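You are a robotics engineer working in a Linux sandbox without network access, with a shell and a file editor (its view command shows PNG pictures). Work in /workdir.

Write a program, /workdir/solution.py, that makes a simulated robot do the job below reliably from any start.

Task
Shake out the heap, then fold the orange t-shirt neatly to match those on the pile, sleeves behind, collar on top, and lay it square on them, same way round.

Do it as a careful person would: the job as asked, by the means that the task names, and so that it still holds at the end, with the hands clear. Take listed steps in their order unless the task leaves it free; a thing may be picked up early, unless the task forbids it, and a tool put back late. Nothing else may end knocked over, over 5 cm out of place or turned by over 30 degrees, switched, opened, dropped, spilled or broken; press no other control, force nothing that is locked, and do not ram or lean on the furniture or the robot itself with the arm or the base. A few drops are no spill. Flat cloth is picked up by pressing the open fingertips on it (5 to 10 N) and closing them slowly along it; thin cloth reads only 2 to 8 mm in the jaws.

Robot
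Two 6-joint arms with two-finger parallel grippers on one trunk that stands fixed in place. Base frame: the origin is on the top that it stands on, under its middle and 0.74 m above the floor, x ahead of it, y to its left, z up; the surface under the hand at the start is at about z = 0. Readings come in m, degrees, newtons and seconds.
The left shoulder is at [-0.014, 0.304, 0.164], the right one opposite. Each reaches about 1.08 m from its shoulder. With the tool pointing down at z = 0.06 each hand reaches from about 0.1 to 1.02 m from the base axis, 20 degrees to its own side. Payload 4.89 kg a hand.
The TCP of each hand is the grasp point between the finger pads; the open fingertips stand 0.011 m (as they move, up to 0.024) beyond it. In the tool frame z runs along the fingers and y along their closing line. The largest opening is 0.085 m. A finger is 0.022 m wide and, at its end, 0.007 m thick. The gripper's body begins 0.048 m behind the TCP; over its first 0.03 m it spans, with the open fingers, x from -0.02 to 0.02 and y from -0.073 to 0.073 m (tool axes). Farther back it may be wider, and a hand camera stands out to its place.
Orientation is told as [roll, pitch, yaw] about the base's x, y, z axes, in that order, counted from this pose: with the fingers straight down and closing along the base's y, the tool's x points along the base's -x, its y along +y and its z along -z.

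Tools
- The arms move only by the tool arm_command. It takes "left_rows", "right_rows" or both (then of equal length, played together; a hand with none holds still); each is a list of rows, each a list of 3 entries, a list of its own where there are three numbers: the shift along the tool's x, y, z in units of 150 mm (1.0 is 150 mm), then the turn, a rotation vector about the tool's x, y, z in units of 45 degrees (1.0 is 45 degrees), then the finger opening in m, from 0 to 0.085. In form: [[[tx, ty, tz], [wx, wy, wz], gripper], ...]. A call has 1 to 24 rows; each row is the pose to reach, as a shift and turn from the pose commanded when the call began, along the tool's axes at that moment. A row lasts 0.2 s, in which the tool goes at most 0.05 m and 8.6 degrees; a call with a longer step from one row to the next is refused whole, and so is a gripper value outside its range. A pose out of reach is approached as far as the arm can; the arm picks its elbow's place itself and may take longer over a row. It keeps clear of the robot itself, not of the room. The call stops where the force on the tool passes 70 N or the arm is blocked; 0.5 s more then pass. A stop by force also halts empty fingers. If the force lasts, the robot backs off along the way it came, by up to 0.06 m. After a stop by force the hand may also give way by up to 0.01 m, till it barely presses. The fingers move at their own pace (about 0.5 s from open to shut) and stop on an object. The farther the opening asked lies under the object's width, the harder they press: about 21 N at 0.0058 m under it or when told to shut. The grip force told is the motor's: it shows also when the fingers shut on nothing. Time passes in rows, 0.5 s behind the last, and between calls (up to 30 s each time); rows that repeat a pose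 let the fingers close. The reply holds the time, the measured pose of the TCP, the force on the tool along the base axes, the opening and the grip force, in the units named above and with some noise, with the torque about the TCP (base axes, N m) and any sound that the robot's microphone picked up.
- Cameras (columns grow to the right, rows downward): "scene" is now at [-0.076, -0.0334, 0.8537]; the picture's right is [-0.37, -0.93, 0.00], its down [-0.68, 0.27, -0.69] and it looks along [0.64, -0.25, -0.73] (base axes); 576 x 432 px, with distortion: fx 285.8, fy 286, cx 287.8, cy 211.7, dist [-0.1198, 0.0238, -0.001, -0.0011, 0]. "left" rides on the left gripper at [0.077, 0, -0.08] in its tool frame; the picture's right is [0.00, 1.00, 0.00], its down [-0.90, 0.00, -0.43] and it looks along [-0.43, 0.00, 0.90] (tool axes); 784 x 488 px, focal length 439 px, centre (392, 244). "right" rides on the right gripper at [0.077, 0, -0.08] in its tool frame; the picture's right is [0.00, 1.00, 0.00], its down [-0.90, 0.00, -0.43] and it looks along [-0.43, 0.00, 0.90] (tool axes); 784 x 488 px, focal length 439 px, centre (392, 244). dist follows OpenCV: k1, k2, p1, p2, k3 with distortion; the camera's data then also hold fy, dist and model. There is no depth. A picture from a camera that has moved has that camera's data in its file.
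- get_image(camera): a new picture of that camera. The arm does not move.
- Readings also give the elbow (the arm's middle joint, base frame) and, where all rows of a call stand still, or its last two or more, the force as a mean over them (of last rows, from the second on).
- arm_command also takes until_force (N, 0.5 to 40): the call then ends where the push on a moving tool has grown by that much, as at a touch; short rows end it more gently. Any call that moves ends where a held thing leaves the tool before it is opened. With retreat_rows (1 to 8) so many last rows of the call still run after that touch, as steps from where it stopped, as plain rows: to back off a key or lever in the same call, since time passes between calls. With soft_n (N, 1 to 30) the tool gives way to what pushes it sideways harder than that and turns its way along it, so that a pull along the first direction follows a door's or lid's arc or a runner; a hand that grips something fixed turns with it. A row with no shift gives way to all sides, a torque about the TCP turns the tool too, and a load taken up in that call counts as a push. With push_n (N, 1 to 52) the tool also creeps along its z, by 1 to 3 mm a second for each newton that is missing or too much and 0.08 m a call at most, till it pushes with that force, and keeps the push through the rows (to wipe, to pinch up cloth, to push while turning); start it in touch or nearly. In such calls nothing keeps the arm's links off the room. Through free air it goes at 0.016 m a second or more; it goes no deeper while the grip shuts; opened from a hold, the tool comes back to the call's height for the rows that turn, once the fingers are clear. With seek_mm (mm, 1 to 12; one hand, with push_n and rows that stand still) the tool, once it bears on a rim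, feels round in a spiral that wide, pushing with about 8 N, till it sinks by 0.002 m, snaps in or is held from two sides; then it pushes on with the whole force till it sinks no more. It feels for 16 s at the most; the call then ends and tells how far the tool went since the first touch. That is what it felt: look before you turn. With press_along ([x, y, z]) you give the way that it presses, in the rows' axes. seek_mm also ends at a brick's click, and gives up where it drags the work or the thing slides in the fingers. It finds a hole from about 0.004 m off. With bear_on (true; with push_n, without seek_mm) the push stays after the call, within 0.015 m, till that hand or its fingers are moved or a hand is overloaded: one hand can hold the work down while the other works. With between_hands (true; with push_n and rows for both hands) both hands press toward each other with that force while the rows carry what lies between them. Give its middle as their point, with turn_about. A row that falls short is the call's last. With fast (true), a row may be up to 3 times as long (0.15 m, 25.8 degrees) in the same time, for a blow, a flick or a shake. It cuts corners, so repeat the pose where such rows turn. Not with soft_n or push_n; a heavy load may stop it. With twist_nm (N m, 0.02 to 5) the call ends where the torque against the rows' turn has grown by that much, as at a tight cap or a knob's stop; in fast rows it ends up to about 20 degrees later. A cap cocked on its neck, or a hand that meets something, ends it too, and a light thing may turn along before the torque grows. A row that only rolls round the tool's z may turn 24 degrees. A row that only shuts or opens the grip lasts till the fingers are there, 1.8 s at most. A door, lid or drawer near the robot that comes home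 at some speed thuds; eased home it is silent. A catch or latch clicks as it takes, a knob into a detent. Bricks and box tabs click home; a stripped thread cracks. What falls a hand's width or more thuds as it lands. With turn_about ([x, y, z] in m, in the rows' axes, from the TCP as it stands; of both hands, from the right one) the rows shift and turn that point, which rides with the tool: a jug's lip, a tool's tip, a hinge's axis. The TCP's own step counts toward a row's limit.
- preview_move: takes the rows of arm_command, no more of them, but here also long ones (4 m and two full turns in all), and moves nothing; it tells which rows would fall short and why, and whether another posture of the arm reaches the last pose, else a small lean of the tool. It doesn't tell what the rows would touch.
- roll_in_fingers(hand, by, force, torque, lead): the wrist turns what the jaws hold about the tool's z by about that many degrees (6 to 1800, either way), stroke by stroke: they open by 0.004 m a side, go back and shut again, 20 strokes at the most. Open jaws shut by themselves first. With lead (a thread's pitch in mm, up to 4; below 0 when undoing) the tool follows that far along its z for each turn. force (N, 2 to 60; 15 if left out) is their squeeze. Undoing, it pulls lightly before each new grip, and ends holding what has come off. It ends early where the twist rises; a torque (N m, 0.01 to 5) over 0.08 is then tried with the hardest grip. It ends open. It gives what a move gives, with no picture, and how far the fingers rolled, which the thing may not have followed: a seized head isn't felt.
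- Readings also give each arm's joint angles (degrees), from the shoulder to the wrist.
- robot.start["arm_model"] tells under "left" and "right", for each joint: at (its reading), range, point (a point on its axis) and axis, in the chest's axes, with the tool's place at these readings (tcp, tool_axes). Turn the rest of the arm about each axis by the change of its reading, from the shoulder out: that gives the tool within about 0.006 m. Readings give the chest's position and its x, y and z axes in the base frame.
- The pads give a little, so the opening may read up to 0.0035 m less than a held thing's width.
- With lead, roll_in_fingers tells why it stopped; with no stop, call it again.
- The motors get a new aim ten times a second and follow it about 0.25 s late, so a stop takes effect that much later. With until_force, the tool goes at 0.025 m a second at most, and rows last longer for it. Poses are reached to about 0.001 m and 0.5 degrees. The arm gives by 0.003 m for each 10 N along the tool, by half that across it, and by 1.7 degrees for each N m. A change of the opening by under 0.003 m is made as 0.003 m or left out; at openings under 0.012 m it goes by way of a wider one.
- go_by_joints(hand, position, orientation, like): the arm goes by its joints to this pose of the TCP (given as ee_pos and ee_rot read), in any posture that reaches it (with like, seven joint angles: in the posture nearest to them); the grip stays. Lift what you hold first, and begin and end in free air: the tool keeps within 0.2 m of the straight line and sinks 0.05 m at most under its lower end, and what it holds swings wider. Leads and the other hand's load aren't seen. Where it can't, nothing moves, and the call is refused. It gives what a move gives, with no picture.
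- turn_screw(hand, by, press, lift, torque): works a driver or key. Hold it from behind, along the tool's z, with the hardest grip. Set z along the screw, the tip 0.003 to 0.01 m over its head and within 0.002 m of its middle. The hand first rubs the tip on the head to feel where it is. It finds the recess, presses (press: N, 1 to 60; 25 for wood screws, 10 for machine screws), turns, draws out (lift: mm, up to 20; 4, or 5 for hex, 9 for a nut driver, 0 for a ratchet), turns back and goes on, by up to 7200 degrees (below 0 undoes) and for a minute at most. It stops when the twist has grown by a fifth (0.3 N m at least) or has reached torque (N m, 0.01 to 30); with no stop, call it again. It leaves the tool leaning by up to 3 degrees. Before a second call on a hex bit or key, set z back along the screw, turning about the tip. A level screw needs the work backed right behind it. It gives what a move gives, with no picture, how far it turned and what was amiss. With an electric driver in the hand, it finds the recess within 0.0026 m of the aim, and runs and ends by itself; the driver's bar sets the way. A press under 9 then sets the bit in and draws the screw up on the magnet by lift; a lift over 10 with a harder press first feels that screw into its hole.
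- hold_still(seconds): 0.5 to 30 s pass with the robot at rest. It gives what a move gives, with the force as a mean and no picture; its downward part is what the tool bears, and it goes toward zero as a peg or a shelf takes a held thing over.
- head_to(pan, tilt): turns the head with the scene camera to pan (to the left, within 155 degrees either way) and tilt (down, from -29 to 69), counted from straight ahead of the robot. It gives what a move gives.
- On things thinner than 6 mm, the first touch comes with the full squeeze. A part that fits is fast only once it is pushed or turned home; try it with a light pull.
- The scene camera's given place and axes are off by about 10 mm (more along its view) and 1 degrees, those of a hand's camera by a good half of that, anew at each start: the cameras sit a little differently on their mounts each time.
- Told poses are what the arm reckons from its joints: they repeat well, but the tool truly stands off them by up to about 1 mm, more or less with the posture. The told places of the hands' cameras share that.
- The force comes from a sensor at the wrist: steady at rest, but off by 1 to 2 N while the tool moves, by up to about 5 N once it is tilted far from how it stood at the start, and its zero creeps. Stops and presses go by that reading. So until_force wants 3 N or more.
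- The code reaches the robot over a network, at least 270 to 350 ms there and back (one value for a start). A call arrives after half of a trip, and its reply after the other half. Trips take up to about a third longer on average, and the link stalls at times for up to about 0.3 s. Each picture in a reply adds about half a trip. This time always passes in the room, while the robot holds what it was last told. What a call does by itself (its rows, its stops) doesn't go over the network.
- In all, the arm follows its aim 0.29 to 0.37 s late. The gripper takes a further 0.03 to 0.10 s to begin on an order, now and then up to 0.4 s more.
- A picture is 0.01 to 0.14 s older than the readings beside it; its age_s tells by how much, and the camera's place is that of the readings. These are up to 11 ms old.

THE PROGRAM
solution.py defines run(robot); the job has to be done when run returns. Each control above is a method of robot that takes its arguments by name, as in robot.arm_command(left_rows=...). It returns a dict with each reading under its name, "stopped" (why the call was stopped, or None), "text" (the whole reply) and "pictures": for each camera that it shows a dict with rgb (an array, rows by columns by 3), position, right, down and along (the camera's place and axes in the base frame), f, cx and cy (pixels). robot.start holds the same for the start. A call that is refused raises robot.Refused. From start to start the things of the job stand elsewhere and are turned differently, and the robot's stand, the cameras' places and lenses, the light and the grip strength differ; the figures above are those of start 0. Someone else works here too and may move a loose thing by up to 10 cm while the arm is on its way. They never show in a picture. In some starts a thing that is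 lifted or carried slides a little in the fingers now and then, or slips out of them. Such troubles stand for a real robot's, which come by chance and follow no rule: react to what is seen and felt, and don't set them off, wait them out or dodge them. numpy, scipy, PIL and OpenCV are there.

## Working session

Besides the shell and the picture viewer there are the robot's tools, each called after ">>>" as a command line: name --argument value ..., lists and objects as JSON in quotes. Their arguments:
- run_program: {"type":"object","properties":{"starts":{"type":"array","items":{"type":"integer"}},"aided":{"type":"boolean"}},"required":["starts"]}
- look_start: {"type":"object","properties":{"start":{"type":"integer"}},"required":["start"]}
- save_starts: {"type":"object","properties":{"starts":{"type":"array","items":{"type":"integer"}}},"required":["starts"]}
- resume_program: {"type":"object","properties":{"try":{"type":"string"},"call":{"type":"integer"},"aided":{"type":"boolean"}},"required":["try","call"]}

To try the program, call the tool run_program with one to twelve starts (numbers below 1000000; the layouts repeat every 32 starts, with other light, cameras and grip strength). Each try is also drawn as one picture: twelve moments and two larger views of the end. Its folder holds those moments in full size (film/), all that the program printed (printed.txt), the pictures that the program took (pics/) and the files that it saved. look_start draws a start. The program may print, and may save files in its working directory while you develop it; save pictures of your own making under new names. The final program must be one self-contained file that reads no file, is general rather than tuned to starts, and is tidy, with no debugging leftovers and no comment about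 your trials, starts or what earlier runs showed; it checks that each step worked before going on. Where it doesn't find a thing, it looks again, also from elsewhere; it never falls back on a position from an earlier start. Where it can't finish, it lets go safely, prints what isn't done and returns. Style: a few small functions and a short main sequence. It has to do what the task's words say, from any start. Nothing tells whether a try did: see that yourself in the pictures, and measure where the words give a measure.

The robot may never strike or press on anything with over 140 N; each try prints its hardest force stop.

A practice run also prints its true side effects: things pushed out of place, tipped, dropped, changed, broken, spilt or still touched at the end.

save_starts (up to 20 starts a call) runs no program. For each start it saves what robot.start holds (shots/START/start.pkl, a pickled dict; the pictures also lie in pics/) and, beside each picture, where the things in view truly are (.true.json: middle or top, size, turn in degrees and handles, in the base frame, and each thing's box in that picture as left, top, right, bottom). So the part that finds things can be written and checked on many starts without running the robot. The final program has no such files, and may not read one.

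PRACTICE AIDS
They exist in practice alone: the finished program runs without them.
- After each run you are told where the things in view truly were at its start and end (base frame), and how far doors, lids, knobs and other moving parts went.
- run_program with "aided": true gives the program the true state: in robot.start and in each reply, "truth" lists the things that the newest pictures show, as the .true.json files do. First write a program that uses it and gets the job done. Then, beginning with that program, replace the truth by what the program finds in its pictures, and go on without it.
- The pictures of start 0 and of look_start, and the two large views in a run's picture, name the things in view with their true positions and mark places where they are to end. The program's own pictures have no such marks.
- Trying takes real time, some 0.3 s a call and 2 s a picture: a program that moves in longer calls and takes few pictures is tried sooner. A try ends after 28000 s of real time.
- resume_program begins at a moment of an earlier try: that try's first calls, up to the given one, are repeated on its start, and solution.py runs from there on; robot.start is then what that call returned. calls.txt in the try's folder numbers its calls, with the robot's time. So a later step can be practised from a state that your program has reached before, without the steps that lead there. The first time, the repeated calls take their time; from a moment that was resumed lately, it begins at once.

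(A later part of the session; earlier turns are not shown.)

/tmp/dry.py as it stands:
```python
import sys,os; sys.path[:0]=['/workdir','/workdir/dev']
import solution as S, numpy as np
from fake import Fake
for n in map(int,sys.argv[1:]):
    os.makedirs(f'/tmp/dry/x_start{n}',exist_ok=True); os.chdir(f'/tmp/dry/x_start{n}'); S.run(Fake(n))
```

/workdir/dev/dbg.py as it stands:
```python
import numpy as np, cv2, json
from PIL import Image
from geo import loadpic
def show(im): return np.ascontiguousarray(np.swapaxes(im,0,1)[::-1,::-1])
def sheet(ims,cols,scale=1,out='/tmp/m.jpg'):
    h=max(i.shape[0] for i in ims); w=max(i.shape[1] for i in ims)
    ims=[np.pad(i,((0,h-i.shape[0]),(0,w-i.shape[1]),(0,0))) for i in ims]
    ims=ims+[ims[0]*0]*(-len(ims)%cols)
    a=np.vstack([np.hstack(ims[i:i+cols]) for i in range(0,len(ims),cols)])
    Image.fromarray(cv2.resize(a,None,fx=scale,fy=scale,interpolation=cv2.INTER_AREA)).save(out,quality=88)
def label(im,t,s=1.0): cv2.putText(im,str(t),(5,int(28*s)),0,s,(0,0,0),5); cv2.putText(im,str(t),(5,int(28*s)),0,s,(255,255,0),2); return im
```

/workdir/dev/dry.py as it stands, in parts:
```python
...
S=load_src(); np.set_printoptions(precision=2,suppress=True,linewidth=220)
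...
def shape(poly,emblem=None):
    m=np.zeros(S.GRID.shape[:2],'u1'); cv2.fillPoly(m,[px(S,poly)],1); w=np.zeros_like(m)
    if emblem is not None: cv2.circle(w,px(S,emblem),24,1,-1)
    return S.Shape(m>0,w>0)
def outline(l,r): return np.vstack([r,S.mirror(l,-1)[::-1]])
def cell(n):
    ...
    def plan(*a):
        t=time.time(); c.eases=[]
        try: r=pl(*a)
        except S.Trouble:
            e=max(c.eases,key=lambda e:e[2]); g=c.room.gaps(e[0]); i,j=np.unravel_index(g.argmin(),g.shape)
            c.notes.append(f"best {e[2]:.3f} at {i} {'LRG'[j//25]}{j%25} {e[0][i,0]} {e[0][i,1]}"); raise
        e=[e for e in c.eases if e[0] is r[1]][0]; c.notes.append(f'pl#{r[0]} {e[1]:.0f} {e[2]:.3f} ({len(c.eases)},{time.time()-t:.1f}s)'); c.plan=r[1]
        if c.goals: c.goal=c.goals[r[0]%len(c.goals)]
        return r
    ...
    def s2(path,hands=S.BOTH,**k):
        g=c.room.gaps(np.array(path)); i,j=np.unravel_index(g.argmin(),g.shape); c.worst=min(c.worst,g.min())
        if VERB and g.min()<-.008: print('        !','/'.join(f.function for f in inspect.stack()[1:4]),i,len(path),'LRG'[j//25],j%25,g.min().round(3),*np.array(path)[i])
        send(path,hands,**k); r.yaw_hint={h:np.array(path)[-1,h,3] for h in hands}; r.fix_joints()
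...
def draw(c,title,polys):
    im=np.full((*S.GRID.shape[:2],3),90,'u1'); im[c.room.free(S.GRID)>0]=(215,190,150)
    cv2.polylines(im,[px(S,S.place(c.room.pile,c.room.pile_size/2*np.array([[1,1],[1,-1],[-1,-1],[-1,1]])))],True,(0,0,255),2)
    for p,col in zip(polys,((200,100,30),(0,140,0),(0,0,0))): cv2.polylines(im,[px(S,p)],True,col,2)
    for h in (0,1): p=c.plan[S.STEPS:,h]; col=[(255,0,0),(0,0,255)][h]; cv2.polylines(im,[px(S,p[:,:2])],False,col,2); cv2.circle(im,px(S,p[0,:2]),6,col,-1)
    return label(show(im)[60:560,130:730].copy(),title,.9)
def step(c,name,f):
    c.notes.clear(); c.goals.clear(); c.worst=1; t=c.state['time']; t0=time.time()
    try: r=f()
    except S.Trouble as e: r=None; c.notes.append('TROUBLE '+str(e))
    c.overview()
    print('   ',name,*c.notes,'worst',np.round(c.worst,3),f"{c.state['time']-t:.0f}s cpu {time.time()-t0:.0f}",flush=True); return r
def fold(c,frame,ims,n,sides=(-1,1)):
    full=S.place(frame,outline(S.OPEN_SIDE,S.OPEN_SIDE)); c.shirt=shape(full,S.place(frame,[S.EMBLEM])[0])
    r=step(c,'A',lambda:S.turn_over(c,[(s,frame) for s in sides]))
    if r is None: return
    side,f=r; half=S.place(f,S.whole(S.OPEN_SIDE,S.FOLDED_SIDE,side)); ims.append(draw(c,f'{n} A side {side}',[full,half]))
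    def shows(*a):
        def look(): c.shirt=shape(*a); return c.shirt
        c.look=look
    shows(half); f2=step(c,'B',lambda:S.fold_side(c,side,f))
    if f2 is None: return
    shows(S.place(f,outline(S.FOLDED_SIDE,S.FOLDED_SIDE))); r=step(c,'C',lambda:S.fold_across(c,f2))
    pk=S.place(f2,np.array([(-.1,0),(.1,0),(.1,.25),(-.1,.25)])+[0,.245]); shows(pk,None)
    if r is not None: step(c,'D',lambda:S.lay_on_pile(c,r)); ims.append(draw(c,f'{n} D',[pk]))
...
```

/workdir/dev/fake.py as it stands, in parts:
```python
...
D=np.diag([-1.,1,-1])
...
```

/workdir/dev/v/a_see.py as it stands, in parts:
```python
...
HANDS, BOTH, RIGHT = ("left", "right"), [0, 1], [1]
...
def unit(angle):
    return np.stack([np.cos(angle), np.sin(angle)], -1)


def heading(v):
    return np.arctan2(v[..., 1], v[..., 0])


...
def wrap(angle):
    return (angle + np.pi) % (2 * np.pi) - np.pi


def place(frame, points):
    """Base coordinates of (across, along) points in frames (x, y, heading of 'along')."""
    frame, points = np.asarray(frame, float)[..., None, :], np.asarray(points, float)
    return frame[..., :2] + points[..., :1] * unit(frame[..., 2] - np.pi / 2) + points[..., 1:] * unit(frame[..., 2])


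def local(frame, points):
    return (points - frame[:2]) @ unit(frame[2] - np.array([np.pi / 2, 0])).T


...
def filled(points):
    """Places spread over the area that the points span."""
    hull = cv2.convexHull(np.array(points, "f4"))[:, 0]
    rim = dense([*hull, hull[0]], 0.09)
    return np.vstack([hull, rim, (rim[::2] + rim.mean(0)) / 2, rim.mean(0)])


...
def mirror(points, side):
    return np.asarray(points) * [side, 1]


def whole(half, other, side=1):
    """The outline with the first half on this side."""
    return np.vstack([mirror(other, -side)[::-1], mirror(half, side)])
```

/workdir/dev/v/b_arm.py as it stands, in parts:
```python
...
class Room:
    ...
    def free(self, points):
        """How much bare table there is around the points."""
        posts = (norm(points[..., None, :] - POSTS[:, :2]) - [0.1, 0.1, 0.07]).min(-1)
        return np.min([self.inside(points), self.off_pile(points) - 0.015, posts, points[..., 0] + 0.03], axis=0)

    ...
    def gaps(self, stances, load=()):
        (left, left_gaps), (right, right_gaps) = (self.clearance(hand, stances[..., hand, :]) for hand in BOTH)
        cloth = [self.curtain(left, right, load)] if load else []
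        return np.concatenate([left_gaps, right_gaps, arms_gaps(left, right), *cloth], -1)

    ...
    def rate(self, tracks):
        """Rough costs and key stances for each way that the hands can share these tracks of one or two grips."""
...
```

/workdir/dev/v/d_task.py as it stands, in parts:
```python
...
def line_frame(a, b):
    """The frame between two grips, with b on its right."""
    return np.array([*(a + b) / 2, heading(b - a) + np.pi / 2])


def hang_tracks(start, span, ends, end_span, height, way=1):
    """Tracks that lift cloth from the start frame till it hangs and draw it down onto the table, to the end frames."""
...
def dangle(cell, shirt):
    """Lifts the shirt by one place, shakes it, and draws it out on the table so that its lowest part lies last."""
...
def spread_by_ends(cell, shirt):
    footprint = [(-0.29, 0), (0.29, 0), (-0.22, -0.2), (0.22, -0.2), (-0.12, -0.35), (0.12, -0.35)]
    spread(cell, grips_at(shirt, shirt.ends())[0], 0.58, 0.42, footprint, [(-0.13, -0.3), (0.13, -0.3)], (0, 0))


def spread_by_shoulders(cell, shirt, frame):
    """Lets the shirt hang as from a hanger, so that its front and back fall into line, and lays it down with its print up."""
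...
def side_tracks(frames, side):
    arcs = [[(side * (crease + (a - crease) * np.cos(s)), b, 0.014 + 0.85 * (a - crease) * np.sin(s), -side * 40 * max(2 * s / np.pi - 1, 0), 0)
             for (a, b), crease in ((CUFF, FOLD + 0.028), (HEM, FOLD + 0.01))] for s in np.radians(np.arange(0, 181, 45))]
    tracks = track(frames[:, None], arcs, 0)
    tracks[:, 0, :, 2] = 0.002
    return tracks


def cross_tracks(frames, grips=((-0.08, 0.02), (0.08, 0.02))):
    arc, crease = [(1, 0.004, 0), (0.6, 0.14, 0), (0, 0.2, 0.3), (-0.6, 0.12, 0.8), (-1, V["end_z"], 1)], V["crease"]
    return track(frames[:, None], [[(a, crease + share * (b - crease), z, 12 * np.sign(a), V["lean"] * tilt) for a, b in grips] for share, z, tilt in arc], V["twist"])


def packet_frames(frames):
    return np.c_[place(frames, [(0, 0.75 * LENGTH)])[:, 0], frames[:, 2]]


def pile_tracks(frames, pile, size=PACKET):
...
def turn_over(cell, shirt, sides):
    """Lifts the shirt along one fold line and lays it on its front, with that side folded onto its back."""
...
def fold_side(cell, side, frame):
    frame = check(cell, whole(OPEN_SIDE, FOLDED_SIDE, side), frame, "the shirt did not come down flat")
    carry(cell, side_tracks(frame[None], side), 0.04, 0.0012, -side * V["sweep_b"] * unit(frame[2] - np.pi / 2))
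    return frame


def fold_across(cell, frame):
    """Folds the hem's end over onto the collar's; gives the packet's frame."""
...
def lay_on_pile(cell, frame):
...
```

```bash
cd /workdir; python3 - <<'E'
s=open('dev/dry.py').read()
i=s.index('def fold(c')
s=s[:i]+'''rng=np.random.default_rng(int(os.environ.get('SEED',0)))
def noisy(f,about=(0,.25)):
    g=f+[0,0,rng.normal(0,.035)]; g[:2]+=S.place(f,[about])[0]-S.place(g,[about])[0]+rng.normal(0,.014,2); return g
def open_shirt(frame,up=True): return shape(S.place(frame,outline(S.OPEN_SIDE,S.OPEN_SIDE)),S.place(frame,[S.EMBLEM])[0] if up else None)
def fold(c,frame,ims,n,sides=(-1,1)):
    full=S.place(frame,outline(S.OPEN_SIDE,S.OPEN_SIDE)); c.shirt=open_shirt(frame)
    r=step(c,'A',lambda:S.turn_over(c,c.shirt,[(s,frame) for s in sides]))
    if r is None: return False
    side,f=r; f=noisy(f); half=S.place(f,S.whole(S.OPEN_SIDE,S.FOLDED_SIDE,side)); ims.append(draw(c,f'{n} A side {side}',[full,half]))
    def shows(*a):
        def look(): c.shirt=shape(*a); return c.shirt
        c.look=look
    shows(half); f2=step(c,'B',lambda:S.fold_side(c,side,f))
    if f2 is None: return True
    shows(S.place(f,outline(S.FOLDED_SIDE,S.FOLDED_SIDE))); r=step(c,'C',lambda:S.fold_across(c,f2))
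    pk=S.place(f2,np.array([(-.1,0),(.1,0),(.1,.25),(-.1,.25)])+[0,.245]); shows(pk,None); c.finish=True
    if r is not None: step(c,'D',lambda:S.lay_on_pile(c,r)); ims.append(draw(c,f'{n} D',[pk]))
    return True
def shoulders(c,frame,ims,n,poly=None,up=True):
    c.shirt=open_shirt(frame,up) if poly is None else shape(poly,S.place(frame,[S.EMBLEM])[0] if up else None); old=c.goal=None
    step(c,f'shoulders {up}',lambda:S.spread_by_shoulders(c,c.shirt,frame))
    if c.goal is None: return None
    g,foot=c.goal; w=S.place(g,foot); new=np.array([*(w[4]+w[5])/2,S.heading(w[0]-w[4]+w[1]-w[5])]); ims.append(draw(c,f'{n} shoulders',[c.shirt.hull,w[[0,2,3,1,5,4]]])); return noisy(new)
if __name__=='__main__':
    ims=[]
    for n in map(int,sys.argv[1:]):
        c=cell(n); sh=L[n]['shirt']; print(n)
        if sh['lies_open']>.9:
            q=np.array(sh['own_corners'])[:,:2]; hem=(q[0]+q[1])/2; frame=np.array([*hem,S.heading(np.array(sh['neck'][:2])-hem)])
        else:
            ctr=np.array(sh['centre'][:2]); c.shirt=shape(ctr+.09*S.unit(np.arange(12)*np.pi/6)); c.goal=None; step(c,'dangle',lambda:S.dangle(c,c.shirt))
            if c.goal is None: continue
            g,foot=c.goal; rope=S.place(noisy(g,(0,0)),[(-.02,0),(.02,0),(.08,-.3),(.02,-.52),(-.02,-.52),(-.08,-.3)]); ims.append(draw(c,f'{n} dangle',[rope]))
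            c.shirt=shape(rope); c.goal=None
            step(c,'ends',lambda:S.spread_by_ends(c,c.shirt))
            if c.goal is None: continue
            g,foot=c.goal; way=-np.sign(foot[0][0]); g=noisy(g,(0,0))
            side=rng.choice([-1,1]); tri=S.mirror(np.array([(.28,.38),(.16,.455),(.055,.495),(-.055,.495),(-.16,.455),(-.28,.38),(-.222,.28),(-.182,.29),(-.182,0)]),side)
            held=S.line_frame(*tri[[0,-1]][::side]); P=S.local(held,tri); assert P[:,1].mean()<0
            frame=np.array([0,0,g[2]-held[2]+np.pi/2]); frame[:2]=g[:2]-S.place(frame,[held[:2]])[0]; tri=S.place(frame,tri); ims.append(draw(c,f'{n} ends',[rope,tri]))
            frame=shoulders(c,frame,ims,n,tri,rng.random()<.5)
            if frame is None: continue
        for _ in range(3):
            if fold(c,frame,ims,n): break
            frame=shoulders(c,frame,ims,n)
            if frame is None: break
    sheet(ims,7 if len(ims)>8 else 4,.45 if len(ims)>8 else .7,os.environ.get('OUT','/tmp/m.jpg'))
'''
s=s.replace("g=c.room.gaps(e[0]);","g=c.room.gaps(e[0],S.BOTH[2-a[0].shape[2]:]);").replace("{'LRG'[j//25]}{j%25}","{nm(j)}").replace("'LRG'[j//25],j%25","nm(j)")
s=s.replace("def outline(","def nm(j): return f'L{j}' if j<25 else f'R{j-25}' if j<50 else f'G{j-50}' if j<64 else f'cloth{j-64}'\ndef outline(",1)
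open('dev/dry.py','w').write(s)
E
(OUT=/tmp/a.jpg timeout 560 python3 dev/dry.py 0 1 3 9 6 12 > /tmp/d1.txt 2>&1 &  OUT=/tmp/b.jpg timeout 560 python3 dev/dry.py 16 17 26 21 > /tmp/d2.txt 2>&1; wait); cut -c1-250 /tmp/d1.txt /tmp/d2.txt
```

```text
0
    A ch 5.4 (4.0s) ch 9.5 (4.3s) pl#6 4 0.007 (1,0.9s) worst 0.009 26s cpu 10
    B pl#0 2 0.008 (1,0.4s) worst 0.008 19s cpu 1
    C pl#0 4 -0.004 (8,5.2s) worst -0.004 27s cpu 6
    D pl#0 16 0.006 (8,4.7s) worst 0.006 41s cpu 6
1
    A ch 2.0 (4.1s) ch 3.5 (3.0s) best -0.020 at 3 G2 [  0.24  -0.31   0.   -45.88  26.13 -26.95] [  0.55  -0.63   0.   -45.88  -9.53   9.83] TROUBLE the arms cannot make that move worst 0.049 1s cpu 14
    shoulders True ch 0.6 (2.3s) ch 0.0 (2.2s) pl#1 5 0.006 (12,9.1s) worst 0.009 35s cpu 14
    A ch 6.0 (4.8s) ch 4.0 (4.8s) pl#6 3 0.008 (1,0.8s) worst 0.01 36s cpu 11
    B pl#0 0 0.013 (1,0.0s) worst 0.013 26s cpu 0
    C pl#0 6 0.011 (1,0.6s) worst 0.011 26s cpu 1
    D pl#0 0 0.012 (1,0.3s) worst 0.012 40s cpu 1
3
    A ch 0.4 (3.6s) ch 1.7 (3.1s) pl#6 2 0.006 (1,0.4s) worst 0.006 34s cpu 7
    B pl#0 1 0.012 (1,0.6s) worst 0.012 22s cpu 1
    C pl#0 4 0.002 (8,4.4s) worst 0.002 26s cpu 7
    D pl#0 0 0.012 (1,0.7s) worst 0.012 37s cpu 1
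9
    A ch 3.2 (5.3s) ch 3.8 (5.2s) best -0.014 at 3 G2 [  0.24  -0.3    0.   -44.63  27.31 -26.95] [  0.56  -0.62   0.   -44.63  -9.11   8.99] TROUBLE the arms cannot make that move worst 0.049 1s cpu 20
    shoulders True ch 0.6 (2.0s) ch 0.0 (2.0s) pl#0 5 0.005 (1,0.9s) worst 0.01 35s cpu 6
    A ch 2.8 (4.7s) ch 10.0 (3.5s) pl#6 1 0.011 (1,1.1s) worst 0.011 26s cpu 10
    B pl#0 0 0.012 (1,0.6s) worst 0.012 20s cpu 1
    C pl#0 8 0.009 (8,6.5s) worst 0.009 27s cpu 7
    D pl#0 38 -0.007 (8,4.8s) worst -0.007 50s cpu 6
6
    dangle ch 0.0 (1.0s) pl#4 0 -0.004 (12,3.3s) worst -0.006 26s cpu 4
    ends ch 0.0 (2.7s) ch 0.0 (2.5s) pl#6 5 0.003 (1,0.6s) worst 0.012 34s cpu 6
    shoulders True ch 0.6 (1.5s) ch 0.0 (1.6s) pl#0 9 0.000 (12,9.3s) worst 0.004 37s cpu 13
    A ch 2.1 (3.3s) ch 1.2 (3.0s) pl#6 3 0.008 (1,0.9s) worst 0.008 34s cpu 7
    B pl#0 0 0.008 (1,0.1s) worst 0.008 26s cpu 0
    C pl#0 6 -0.004 (8,4.1s) worst -0.004 27s cpu 5
    D pl#0 2 0.010 (1,0.8s) worst 0.011 40s cpu 1
12
    dangle ch 0.0 (0.8s) pl#0 0 0.012 (1,0.4s) worst 0.012 26s cpu 1
    ends ch 0.0 (1.6s) ch 0.0 (1.7s) pl#6 1 0.009 (1,0.6s) worst -0.005 32s cpu 4
    shoulders False ch 0.0 (1.3s) ch 0.6 (1.4s) pl#6 3 0.008 (1,0.4s) worst 0.011 33s cpu 4
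    A ch 2.0 (3.0s) ch 1.6 (2.9s) pl#6 1 0.010 (1,0.5s) worst 0.01 35s cpu 6
    B pl#0 0 0.021 (1,0.0s) worst 0.021 26s cpu 0
    C pl#0 3 0.011 (1,0.3s) worst 0.011 26s cpu 1
    D pl#0 1 0.011 (1,0.3s) worst 0.011 39s cpu 1
16
    dangle ch 0.0 (0.8s) pl#0 1 0.011 (1,0.6s) worst 0.011 28s cpu 2
    ends ch 0.1 (1.7s) ch 0.6 (1.9s) pl#4 9 0.009 (12,9.3s) worst 0.004 30s cpu 13
    shoulders False ch 0.2 (2.6s) ch 0.0 (2.5s) pl#7 6 0.010 (3,2.8s) worst -0.002 35s cpu 9
    A ch 5.8 (3.3s) ch 14.9 (3.9s) pl#9 6 0.007 (8,6.5s) worst 0.007 36s cpu 14
    B pl#0 3 0.008 (1,0.4s) worst 0.008 19s cpu 1
    C best -0.013 at 14 G4 [   0.04   -0.18    0.05 -113.18  -31.09   -6.16] [ 0.1  -0.04  0.05 66.82 19.67 30.88] TROUBLE the arms cannot make that move worst 0.022 1s cpu 6
17
    dangle ch 0.0 (1.1s) pl#0 0 0.010 (1,0.4s) worst 0.002 27s cpu 2
    ends ch 4.5 (2.8s) ch 0.0 (1.9s) pl#7 14 -0.003 (12,7.6s) worst 0.009 31s cpu 13
    shoulders True ch 0.6 (2.2s) ch 1.8 (2.0s) pl#0 5 0.008 (1,0.7s) worst 0.011 30s cpu 6
    A ch 6.6 (3.3s) ch 15.8 (4.5s) pl#2 18 -0.001 (12,10.4s) worst 0.001 28s cpu 19
    B pl#0 3 0.010 (1,0.5s) worst 0.01 25s cpu 1
    C pl#0 15 0.004 (8,5.3s) worst 0.004 23s cpu 6
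    D pl#0 9 0.007 (8,8.9s) worst 0.005 41s cpu 10
26
    dangle ch 0.0 (0.8s) pl#0 13 -0.002 (12,7.0s) worst -0.002 32s cpu 8
    ends ch 0.4 (1.8s) ch 0.5 (1.7s) pl#0 60 -0.011 (12,6.6s) worst -0.011 38s cpu 14
    shoulders False ch 4.5 (2.5s) ch 2.5 (2.9s) best -0.036 at 17 R19 [ 0.16  0.02  0.09 77.91 -4.68 24.79] [  0.11  -0.23   0.09  77.91 -51.    36.85] TROUBLE the arms cannot make that move worst 0.012 1s cpu 15
21
    dangle ch 0.0 (0.7s) pl#0 1 0.000 (1,0.6s) worst 0.001 32s cpu 1
    ends ch 0.0 (1.8s) ch 0.0 (1.7s) pl#8 2 0.009 (12,8.1s) worst 0.011 29s cpu 12
    shoulders True ch 0.0 (1.6s) ch 0.0 (1.3s) pl#0 1 0.011 (1,0.6s) worst 0.011 38s cpu 4
    A ch 1.9 (3.1s) ch 1.2 (4.5s) pl#0 0 0.002 (1,0.5s) worst 0.003 33s cpu 9
    B pl#0 0 0.012 (1,0.4s) worst 0.011 19s cpu 1
    C pl#0 3 0.009 (1,0.4s) worst 0.009 29s cpu 1
    D pl#0 6 0.009 (1,1.0s) worst 0.009 39s cpu 2
```

```bash
cd /workdir; cat > /tmp/s1.py <<'E'
import sys; sys.path.insert(0,'/workdir/dev')
from dry import *
def fine(c,tr):
    c.notes.clear()
    try: c.room.plan(tr)
    except S.Trouble: return 'X '+c.notes[-1][:22]
    e=[e for e in c.eases if e[0] is c.plan][0]; g=c.room.gaps(e[0],S.BOTH); i,j=np.unravel_index(g.argmin(),g.shape); return f'{e[1]:.0f} {e[2]:.3f} {nm(j)}@{i}'
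for n in map(int,sys.argv[1:]):
    c=cell(n); R=c.room; print(n)
    fr=np.c_[S.place(R.table,rng.uniform(-.8,0,(200000,2))),rng.uniform(-np.pi,np.pi,200000)]
    for side in (-1,1):
        foot=S.filled(S.whole(S.OPEN_SIDE,S.FOLDED_SIDE,side)); m=R.free(S.place(fr,foot)).min(1); F=fr[m>.005][:1500]; mm=m[m>.005][:1500]
        B=R.rate(S.side_tracks(F,side)[:,::2])[0].min(0); C=R.rate(S.cross_tracks(F)[:,::2])[0].min(0); D=R.rate(S.pile_tracks(S.packet_frames(F),R.pile)[:,[0,2,3,5]])[0].min(0)
        ends=np.c_[S.place(F,[(-side*S.FOLD,.24)])[:,0],F[:,2]+side*np.pi/2]
        A=R.rate(S.hang_tracks(ends[0],.45,ends,.45,.42,-1)[:,3:])[0].min(0)
        tot=A+B+C+D+100*np.maximum(.025-mm,0); seen=[]
        print(' side',side,(m>.005).sum())
        for k in np.argsort(tot):
            if any(abs(S.wrap(F[k,2]-s))<.5 for s in seen): continue
            seen.append(F[k,2]); f=F[k][None]
            print('  ',F[k],f'free {mm[k]:.3f} A{A[k]:.1f} B{B[k]:.1f} C{C[k]:.1f} D{D[k]:.1f} |',fine(c,S.side_tracks(f,side)),'|',fine(c,S.cross_tracks(f)),'|',fine(c,S.pile_tracks(S.packet_frames(f),R.pile)),flush=True)
            if len(seen)==3: break
E
(timeout 560 python3 /tmp/s1.py 16 17 26 > /tmp/d1.txt 2>&1 &  timeout 560 python3 /tmp/s1.py 0 9 21 > /tmp/d2.txt 2>&1; wait); cut -c1-250 /tmp/d1.txt /tmp/d2.txt
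```

```text
16
 side -1 4799
   [ 0.06  0.   -0.67] free 0.006 A0.9 B0.4 C1.2 D2.9 | 3 0.010 L2@15 | 20 0.005 R1@3 | 5 0.005 R10@3
   [ 0.19 -0.35  0.31] free 0.006 A2.3 B2.4 C7.1 D1.0 | 12 -0.003 L0@3 | X best -0.026 at 3 R22 [ | 1 0.011 R6@0
   [ 0.18  0.02 -1.17] free 0.023 A3.3 B2.7 C4.7 D5.6 | 7 -0.001 L0@3 | 28 -0.005 R10@8 | 31 -0.010 R10@3
 side 1 4599
   [ 0.58  0.   -1.57] free 0.012 A2.1 B1.2 C8.2 D0.8 | 4 0.002 L0@15 | 13 0.005 R0@3 | 1 0.011 L15@0
   [ 0.08  0.05 -0.4 ] free 0.022 A10.9 B1.4 C0.1 D1.3 | 2 0.007 R7@3 | 4 0.009 R4@3 | 6 -0.004 L0@3
   [ 0.49 -0.26  2.67] free 0.011 A1.7 B0.4 C0.1 D11.6 | 1 0.010 R10@15 | X best -0.032 at 12 R19  | X best -0.034 at 12 G12 
17
 side -1 1593
   [ 0.1  -0.01 -0.89] free 0.007 A4.1 B0.4 C0.1 D2.5 | 3 0.011 R16@15 | 9 0.007 G0@7 | 8 0.008 R10@5
   [ 0.05 -0.16 -0.33] free 0.012 A5.6 B1.0 C5.2 D2.6 | 5 -0.001 L4@15 | 48 -0.010 G0@5 | 2 0.008 R16@3
   [ 0.47 -0.53  1.53] free 0.034 A6.8 B1.1 C9.0 D0.8 | 8 -0.002 R16@3 | X best -0.041 at 3 L15 [ | 0 0.012 G1@8
 side 1 1419
   [ 0.12  0.01 -0.69] free 0.023 A11.2 B0.7 C0.1 D0.4 | 4 0.008 cloth17@0 | 2 0.011 R10@0 | 0 0.012 R16@3
   [ 0.49 -0.29  2.81] free 0.010 A2.8 B1.8 C0.1 D13.1 | 6 0.008 G1@15 | X best -0.023 at 13 G0 [ | X best -0.060 at 3 R18 [
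   [ 0.36 -0.51  1.64] free 0.007 A6.5 B0.5 C9.8 D1.9 | 3 0.011 R7@15 | X best -0.035 at 3 L15 [ | 0 0.011 L2@3
26
 side -1 983
   [ 0.06 -0.02 -0.7 ] free 0.006 A6.6 B1.6 C4.7 D8.2 | 8 0.009 R10@15 | 88 -0.007 R6@12 | 45 -0.005 R10@3
   [ 0.24 -0.01 -1.41] free 0.020 A12.4 B5.5 C5.5 D7.8 | 11 0.009 R10@0 | X best -0.025 at 14 L0 [ | X best -0.014 at 3 R10 [
   [ 0.47 -0.47  1.54] free 0.005 A13.0 B7.0 C9.6 D1.7 | 34 -0.004 R16@3 | X best -0.051 at 3 L15 [ | 0 0.011 cloth22@0
 side 1 921
   [ 0.07  0.05 -0.41] free 0.009 A14.5 B4.0 C2.9 D2.4 | X best -0.014 at 3 R7 [  | 12 0.002 R4@3 | 8 -0.005 L0@3
   [ 0.5  -0.22  3.01] free 0.009 A7.9 B0.4 C5.1 D14.6 | 3 0.009 G1@15 | X best -0.055 at 15 L0 [ | X best -0.050 at 13 G12 
   [ 0.41 -0.44  1.95] free 0.006 A13.6 B3.3 C5.2 D5.8 | 9 0.008 R10@0 | X best -0.018 at 3 R10 [ | 2 0.011 L2@3
0
 side -1 8570
   [ 0.36 -0.49  0.83] free 0.016 A0.1 B0.6 C2.7 D0.0 | 2 0.011 L15@15 | 9 -0.004 G5@3 | 0 0.012 R4@0
   [ 0.18 -0.14 -0.81] free 0.035 A1.2 B0.0 C3.5 D2.0 | 0 0.012 L4@15 | 5 0.010 L15@15 | 1 0.011 R16@3
   [ 0.47 -0.46  1.64] free 0.013 A4.2 B0.6 C0.8 D0.2 | 1 0.011 R16@3 | 1 0.003 L15@3 | 0 0.012 G1@16
 side 1 8370
   [ 0.38  0.04 -0.91] free 0.021 A6.5 B0.0 C3.0 D1.3 | 0 0.010 L0@3 | 4 0.011 L15@15 | 0 0.012 L21@17
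   [ 0.53 -0.45  2.34] free 0.025 A2.1 B1.4 C3.2 D4.9 | 1 0.011 G1@15 | X best -0.019 at 3 L15 [ | 16 0.007 L18@18
   [ 0.61 -0.03 -2.31] free 0.007 A0.2 B0.0 C1.9 D8.0 | 0 0.012 R16@3 | 9 0.008 G1@15 | 20 -0.002 G0@11
9
 side -1 6901
   [ 0.34 -0.47  0.68] free 0.027 A0.6 B0.9 C1.2 D0.0 | 2 0.011 L15@15 | X best -0.018 at 3 G5 [  | 0 0.012 R4@0
   [ 0.47 -0.51  1.54] free 0.020 A3.7 B0.6 C3.9 D0.4 | 1 0.011 R16@3 | X best -0.024 at 3 L15 [ | 0 0.012 L16@18
   [ 0.2  -0.37  0.14] free 0.046 A6.1 B0.8 C4.6 D0.1 | 5 0.010 R21@15 | 38 -0.007 R18@3 | 0 0.012 L16@18
 side 1 6736
   [ 0.62 -0.05 -2.19] free 0.020 A0.0 B0.0 C2.0 D8.1 | 0 0.012 R16@3 | 7 0.009 G2@15 | 16 -0.000 G0@7
   [ 0.42  0.03 -0.9 ] free 0.018 A3.6 B0.0 C6.4 D1.3 | 0 0.010 L0@3 | 6 0.010 L15@15 | 0 0.012 L16@18
   [ 0.66 -0.25 -2.84] free 0.027 A2.3 B0.1 C2.0 D8.9 | 1 0.011 R0@3 | 16 0.002 G0@13 | 7 0.006 G0@11
21
 side -1 5367
   [ 0.29 -0.33  0.84] free 0.016 A0.0 B0.0 C1.7 D0.1 | 0 0.012 R16@3 | 9 -0.006 G1@3 | 6 0.009 G1@17
   [ 0.15 -0.04 -0.63] free 0.029 A2.9 B0.1 C0.4 D0.7 | 0 0.012 R16@15 | 5 0.002 R4@12 | 4 0.010 G1@17
   [ 0.62 -0.25  2.12] free 0.017 A1.1 B0.3 C0.1 D2.4 | 3 0.011 R7@15 | 2 0.011 L4@0 | 4 0.010 G1@17
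 side 1 5409
   [ 0.36  0.14 -0.98] free 0.022 A1.5 B0.1 C0.4 D1.2 | 1 0.011 R7@15 | 5 0.010 L4@15 | 22 -0.010 G7@17
   [ 0.53  0.06 -2.09] free 0.042 A0.0 B0.0 C1.8 D5.7 | 0 0.011 R16@3 | 9 0.009 G2@15 | 11 0.004 G0@11
   [ 0.47 -0.35  2.33] free 0.020 A3.4 B0.0 C0.2 D7.7 | 2 0.011 R6@0 | 2 0.011 R4@15 | 9 0.003 R19@3
```

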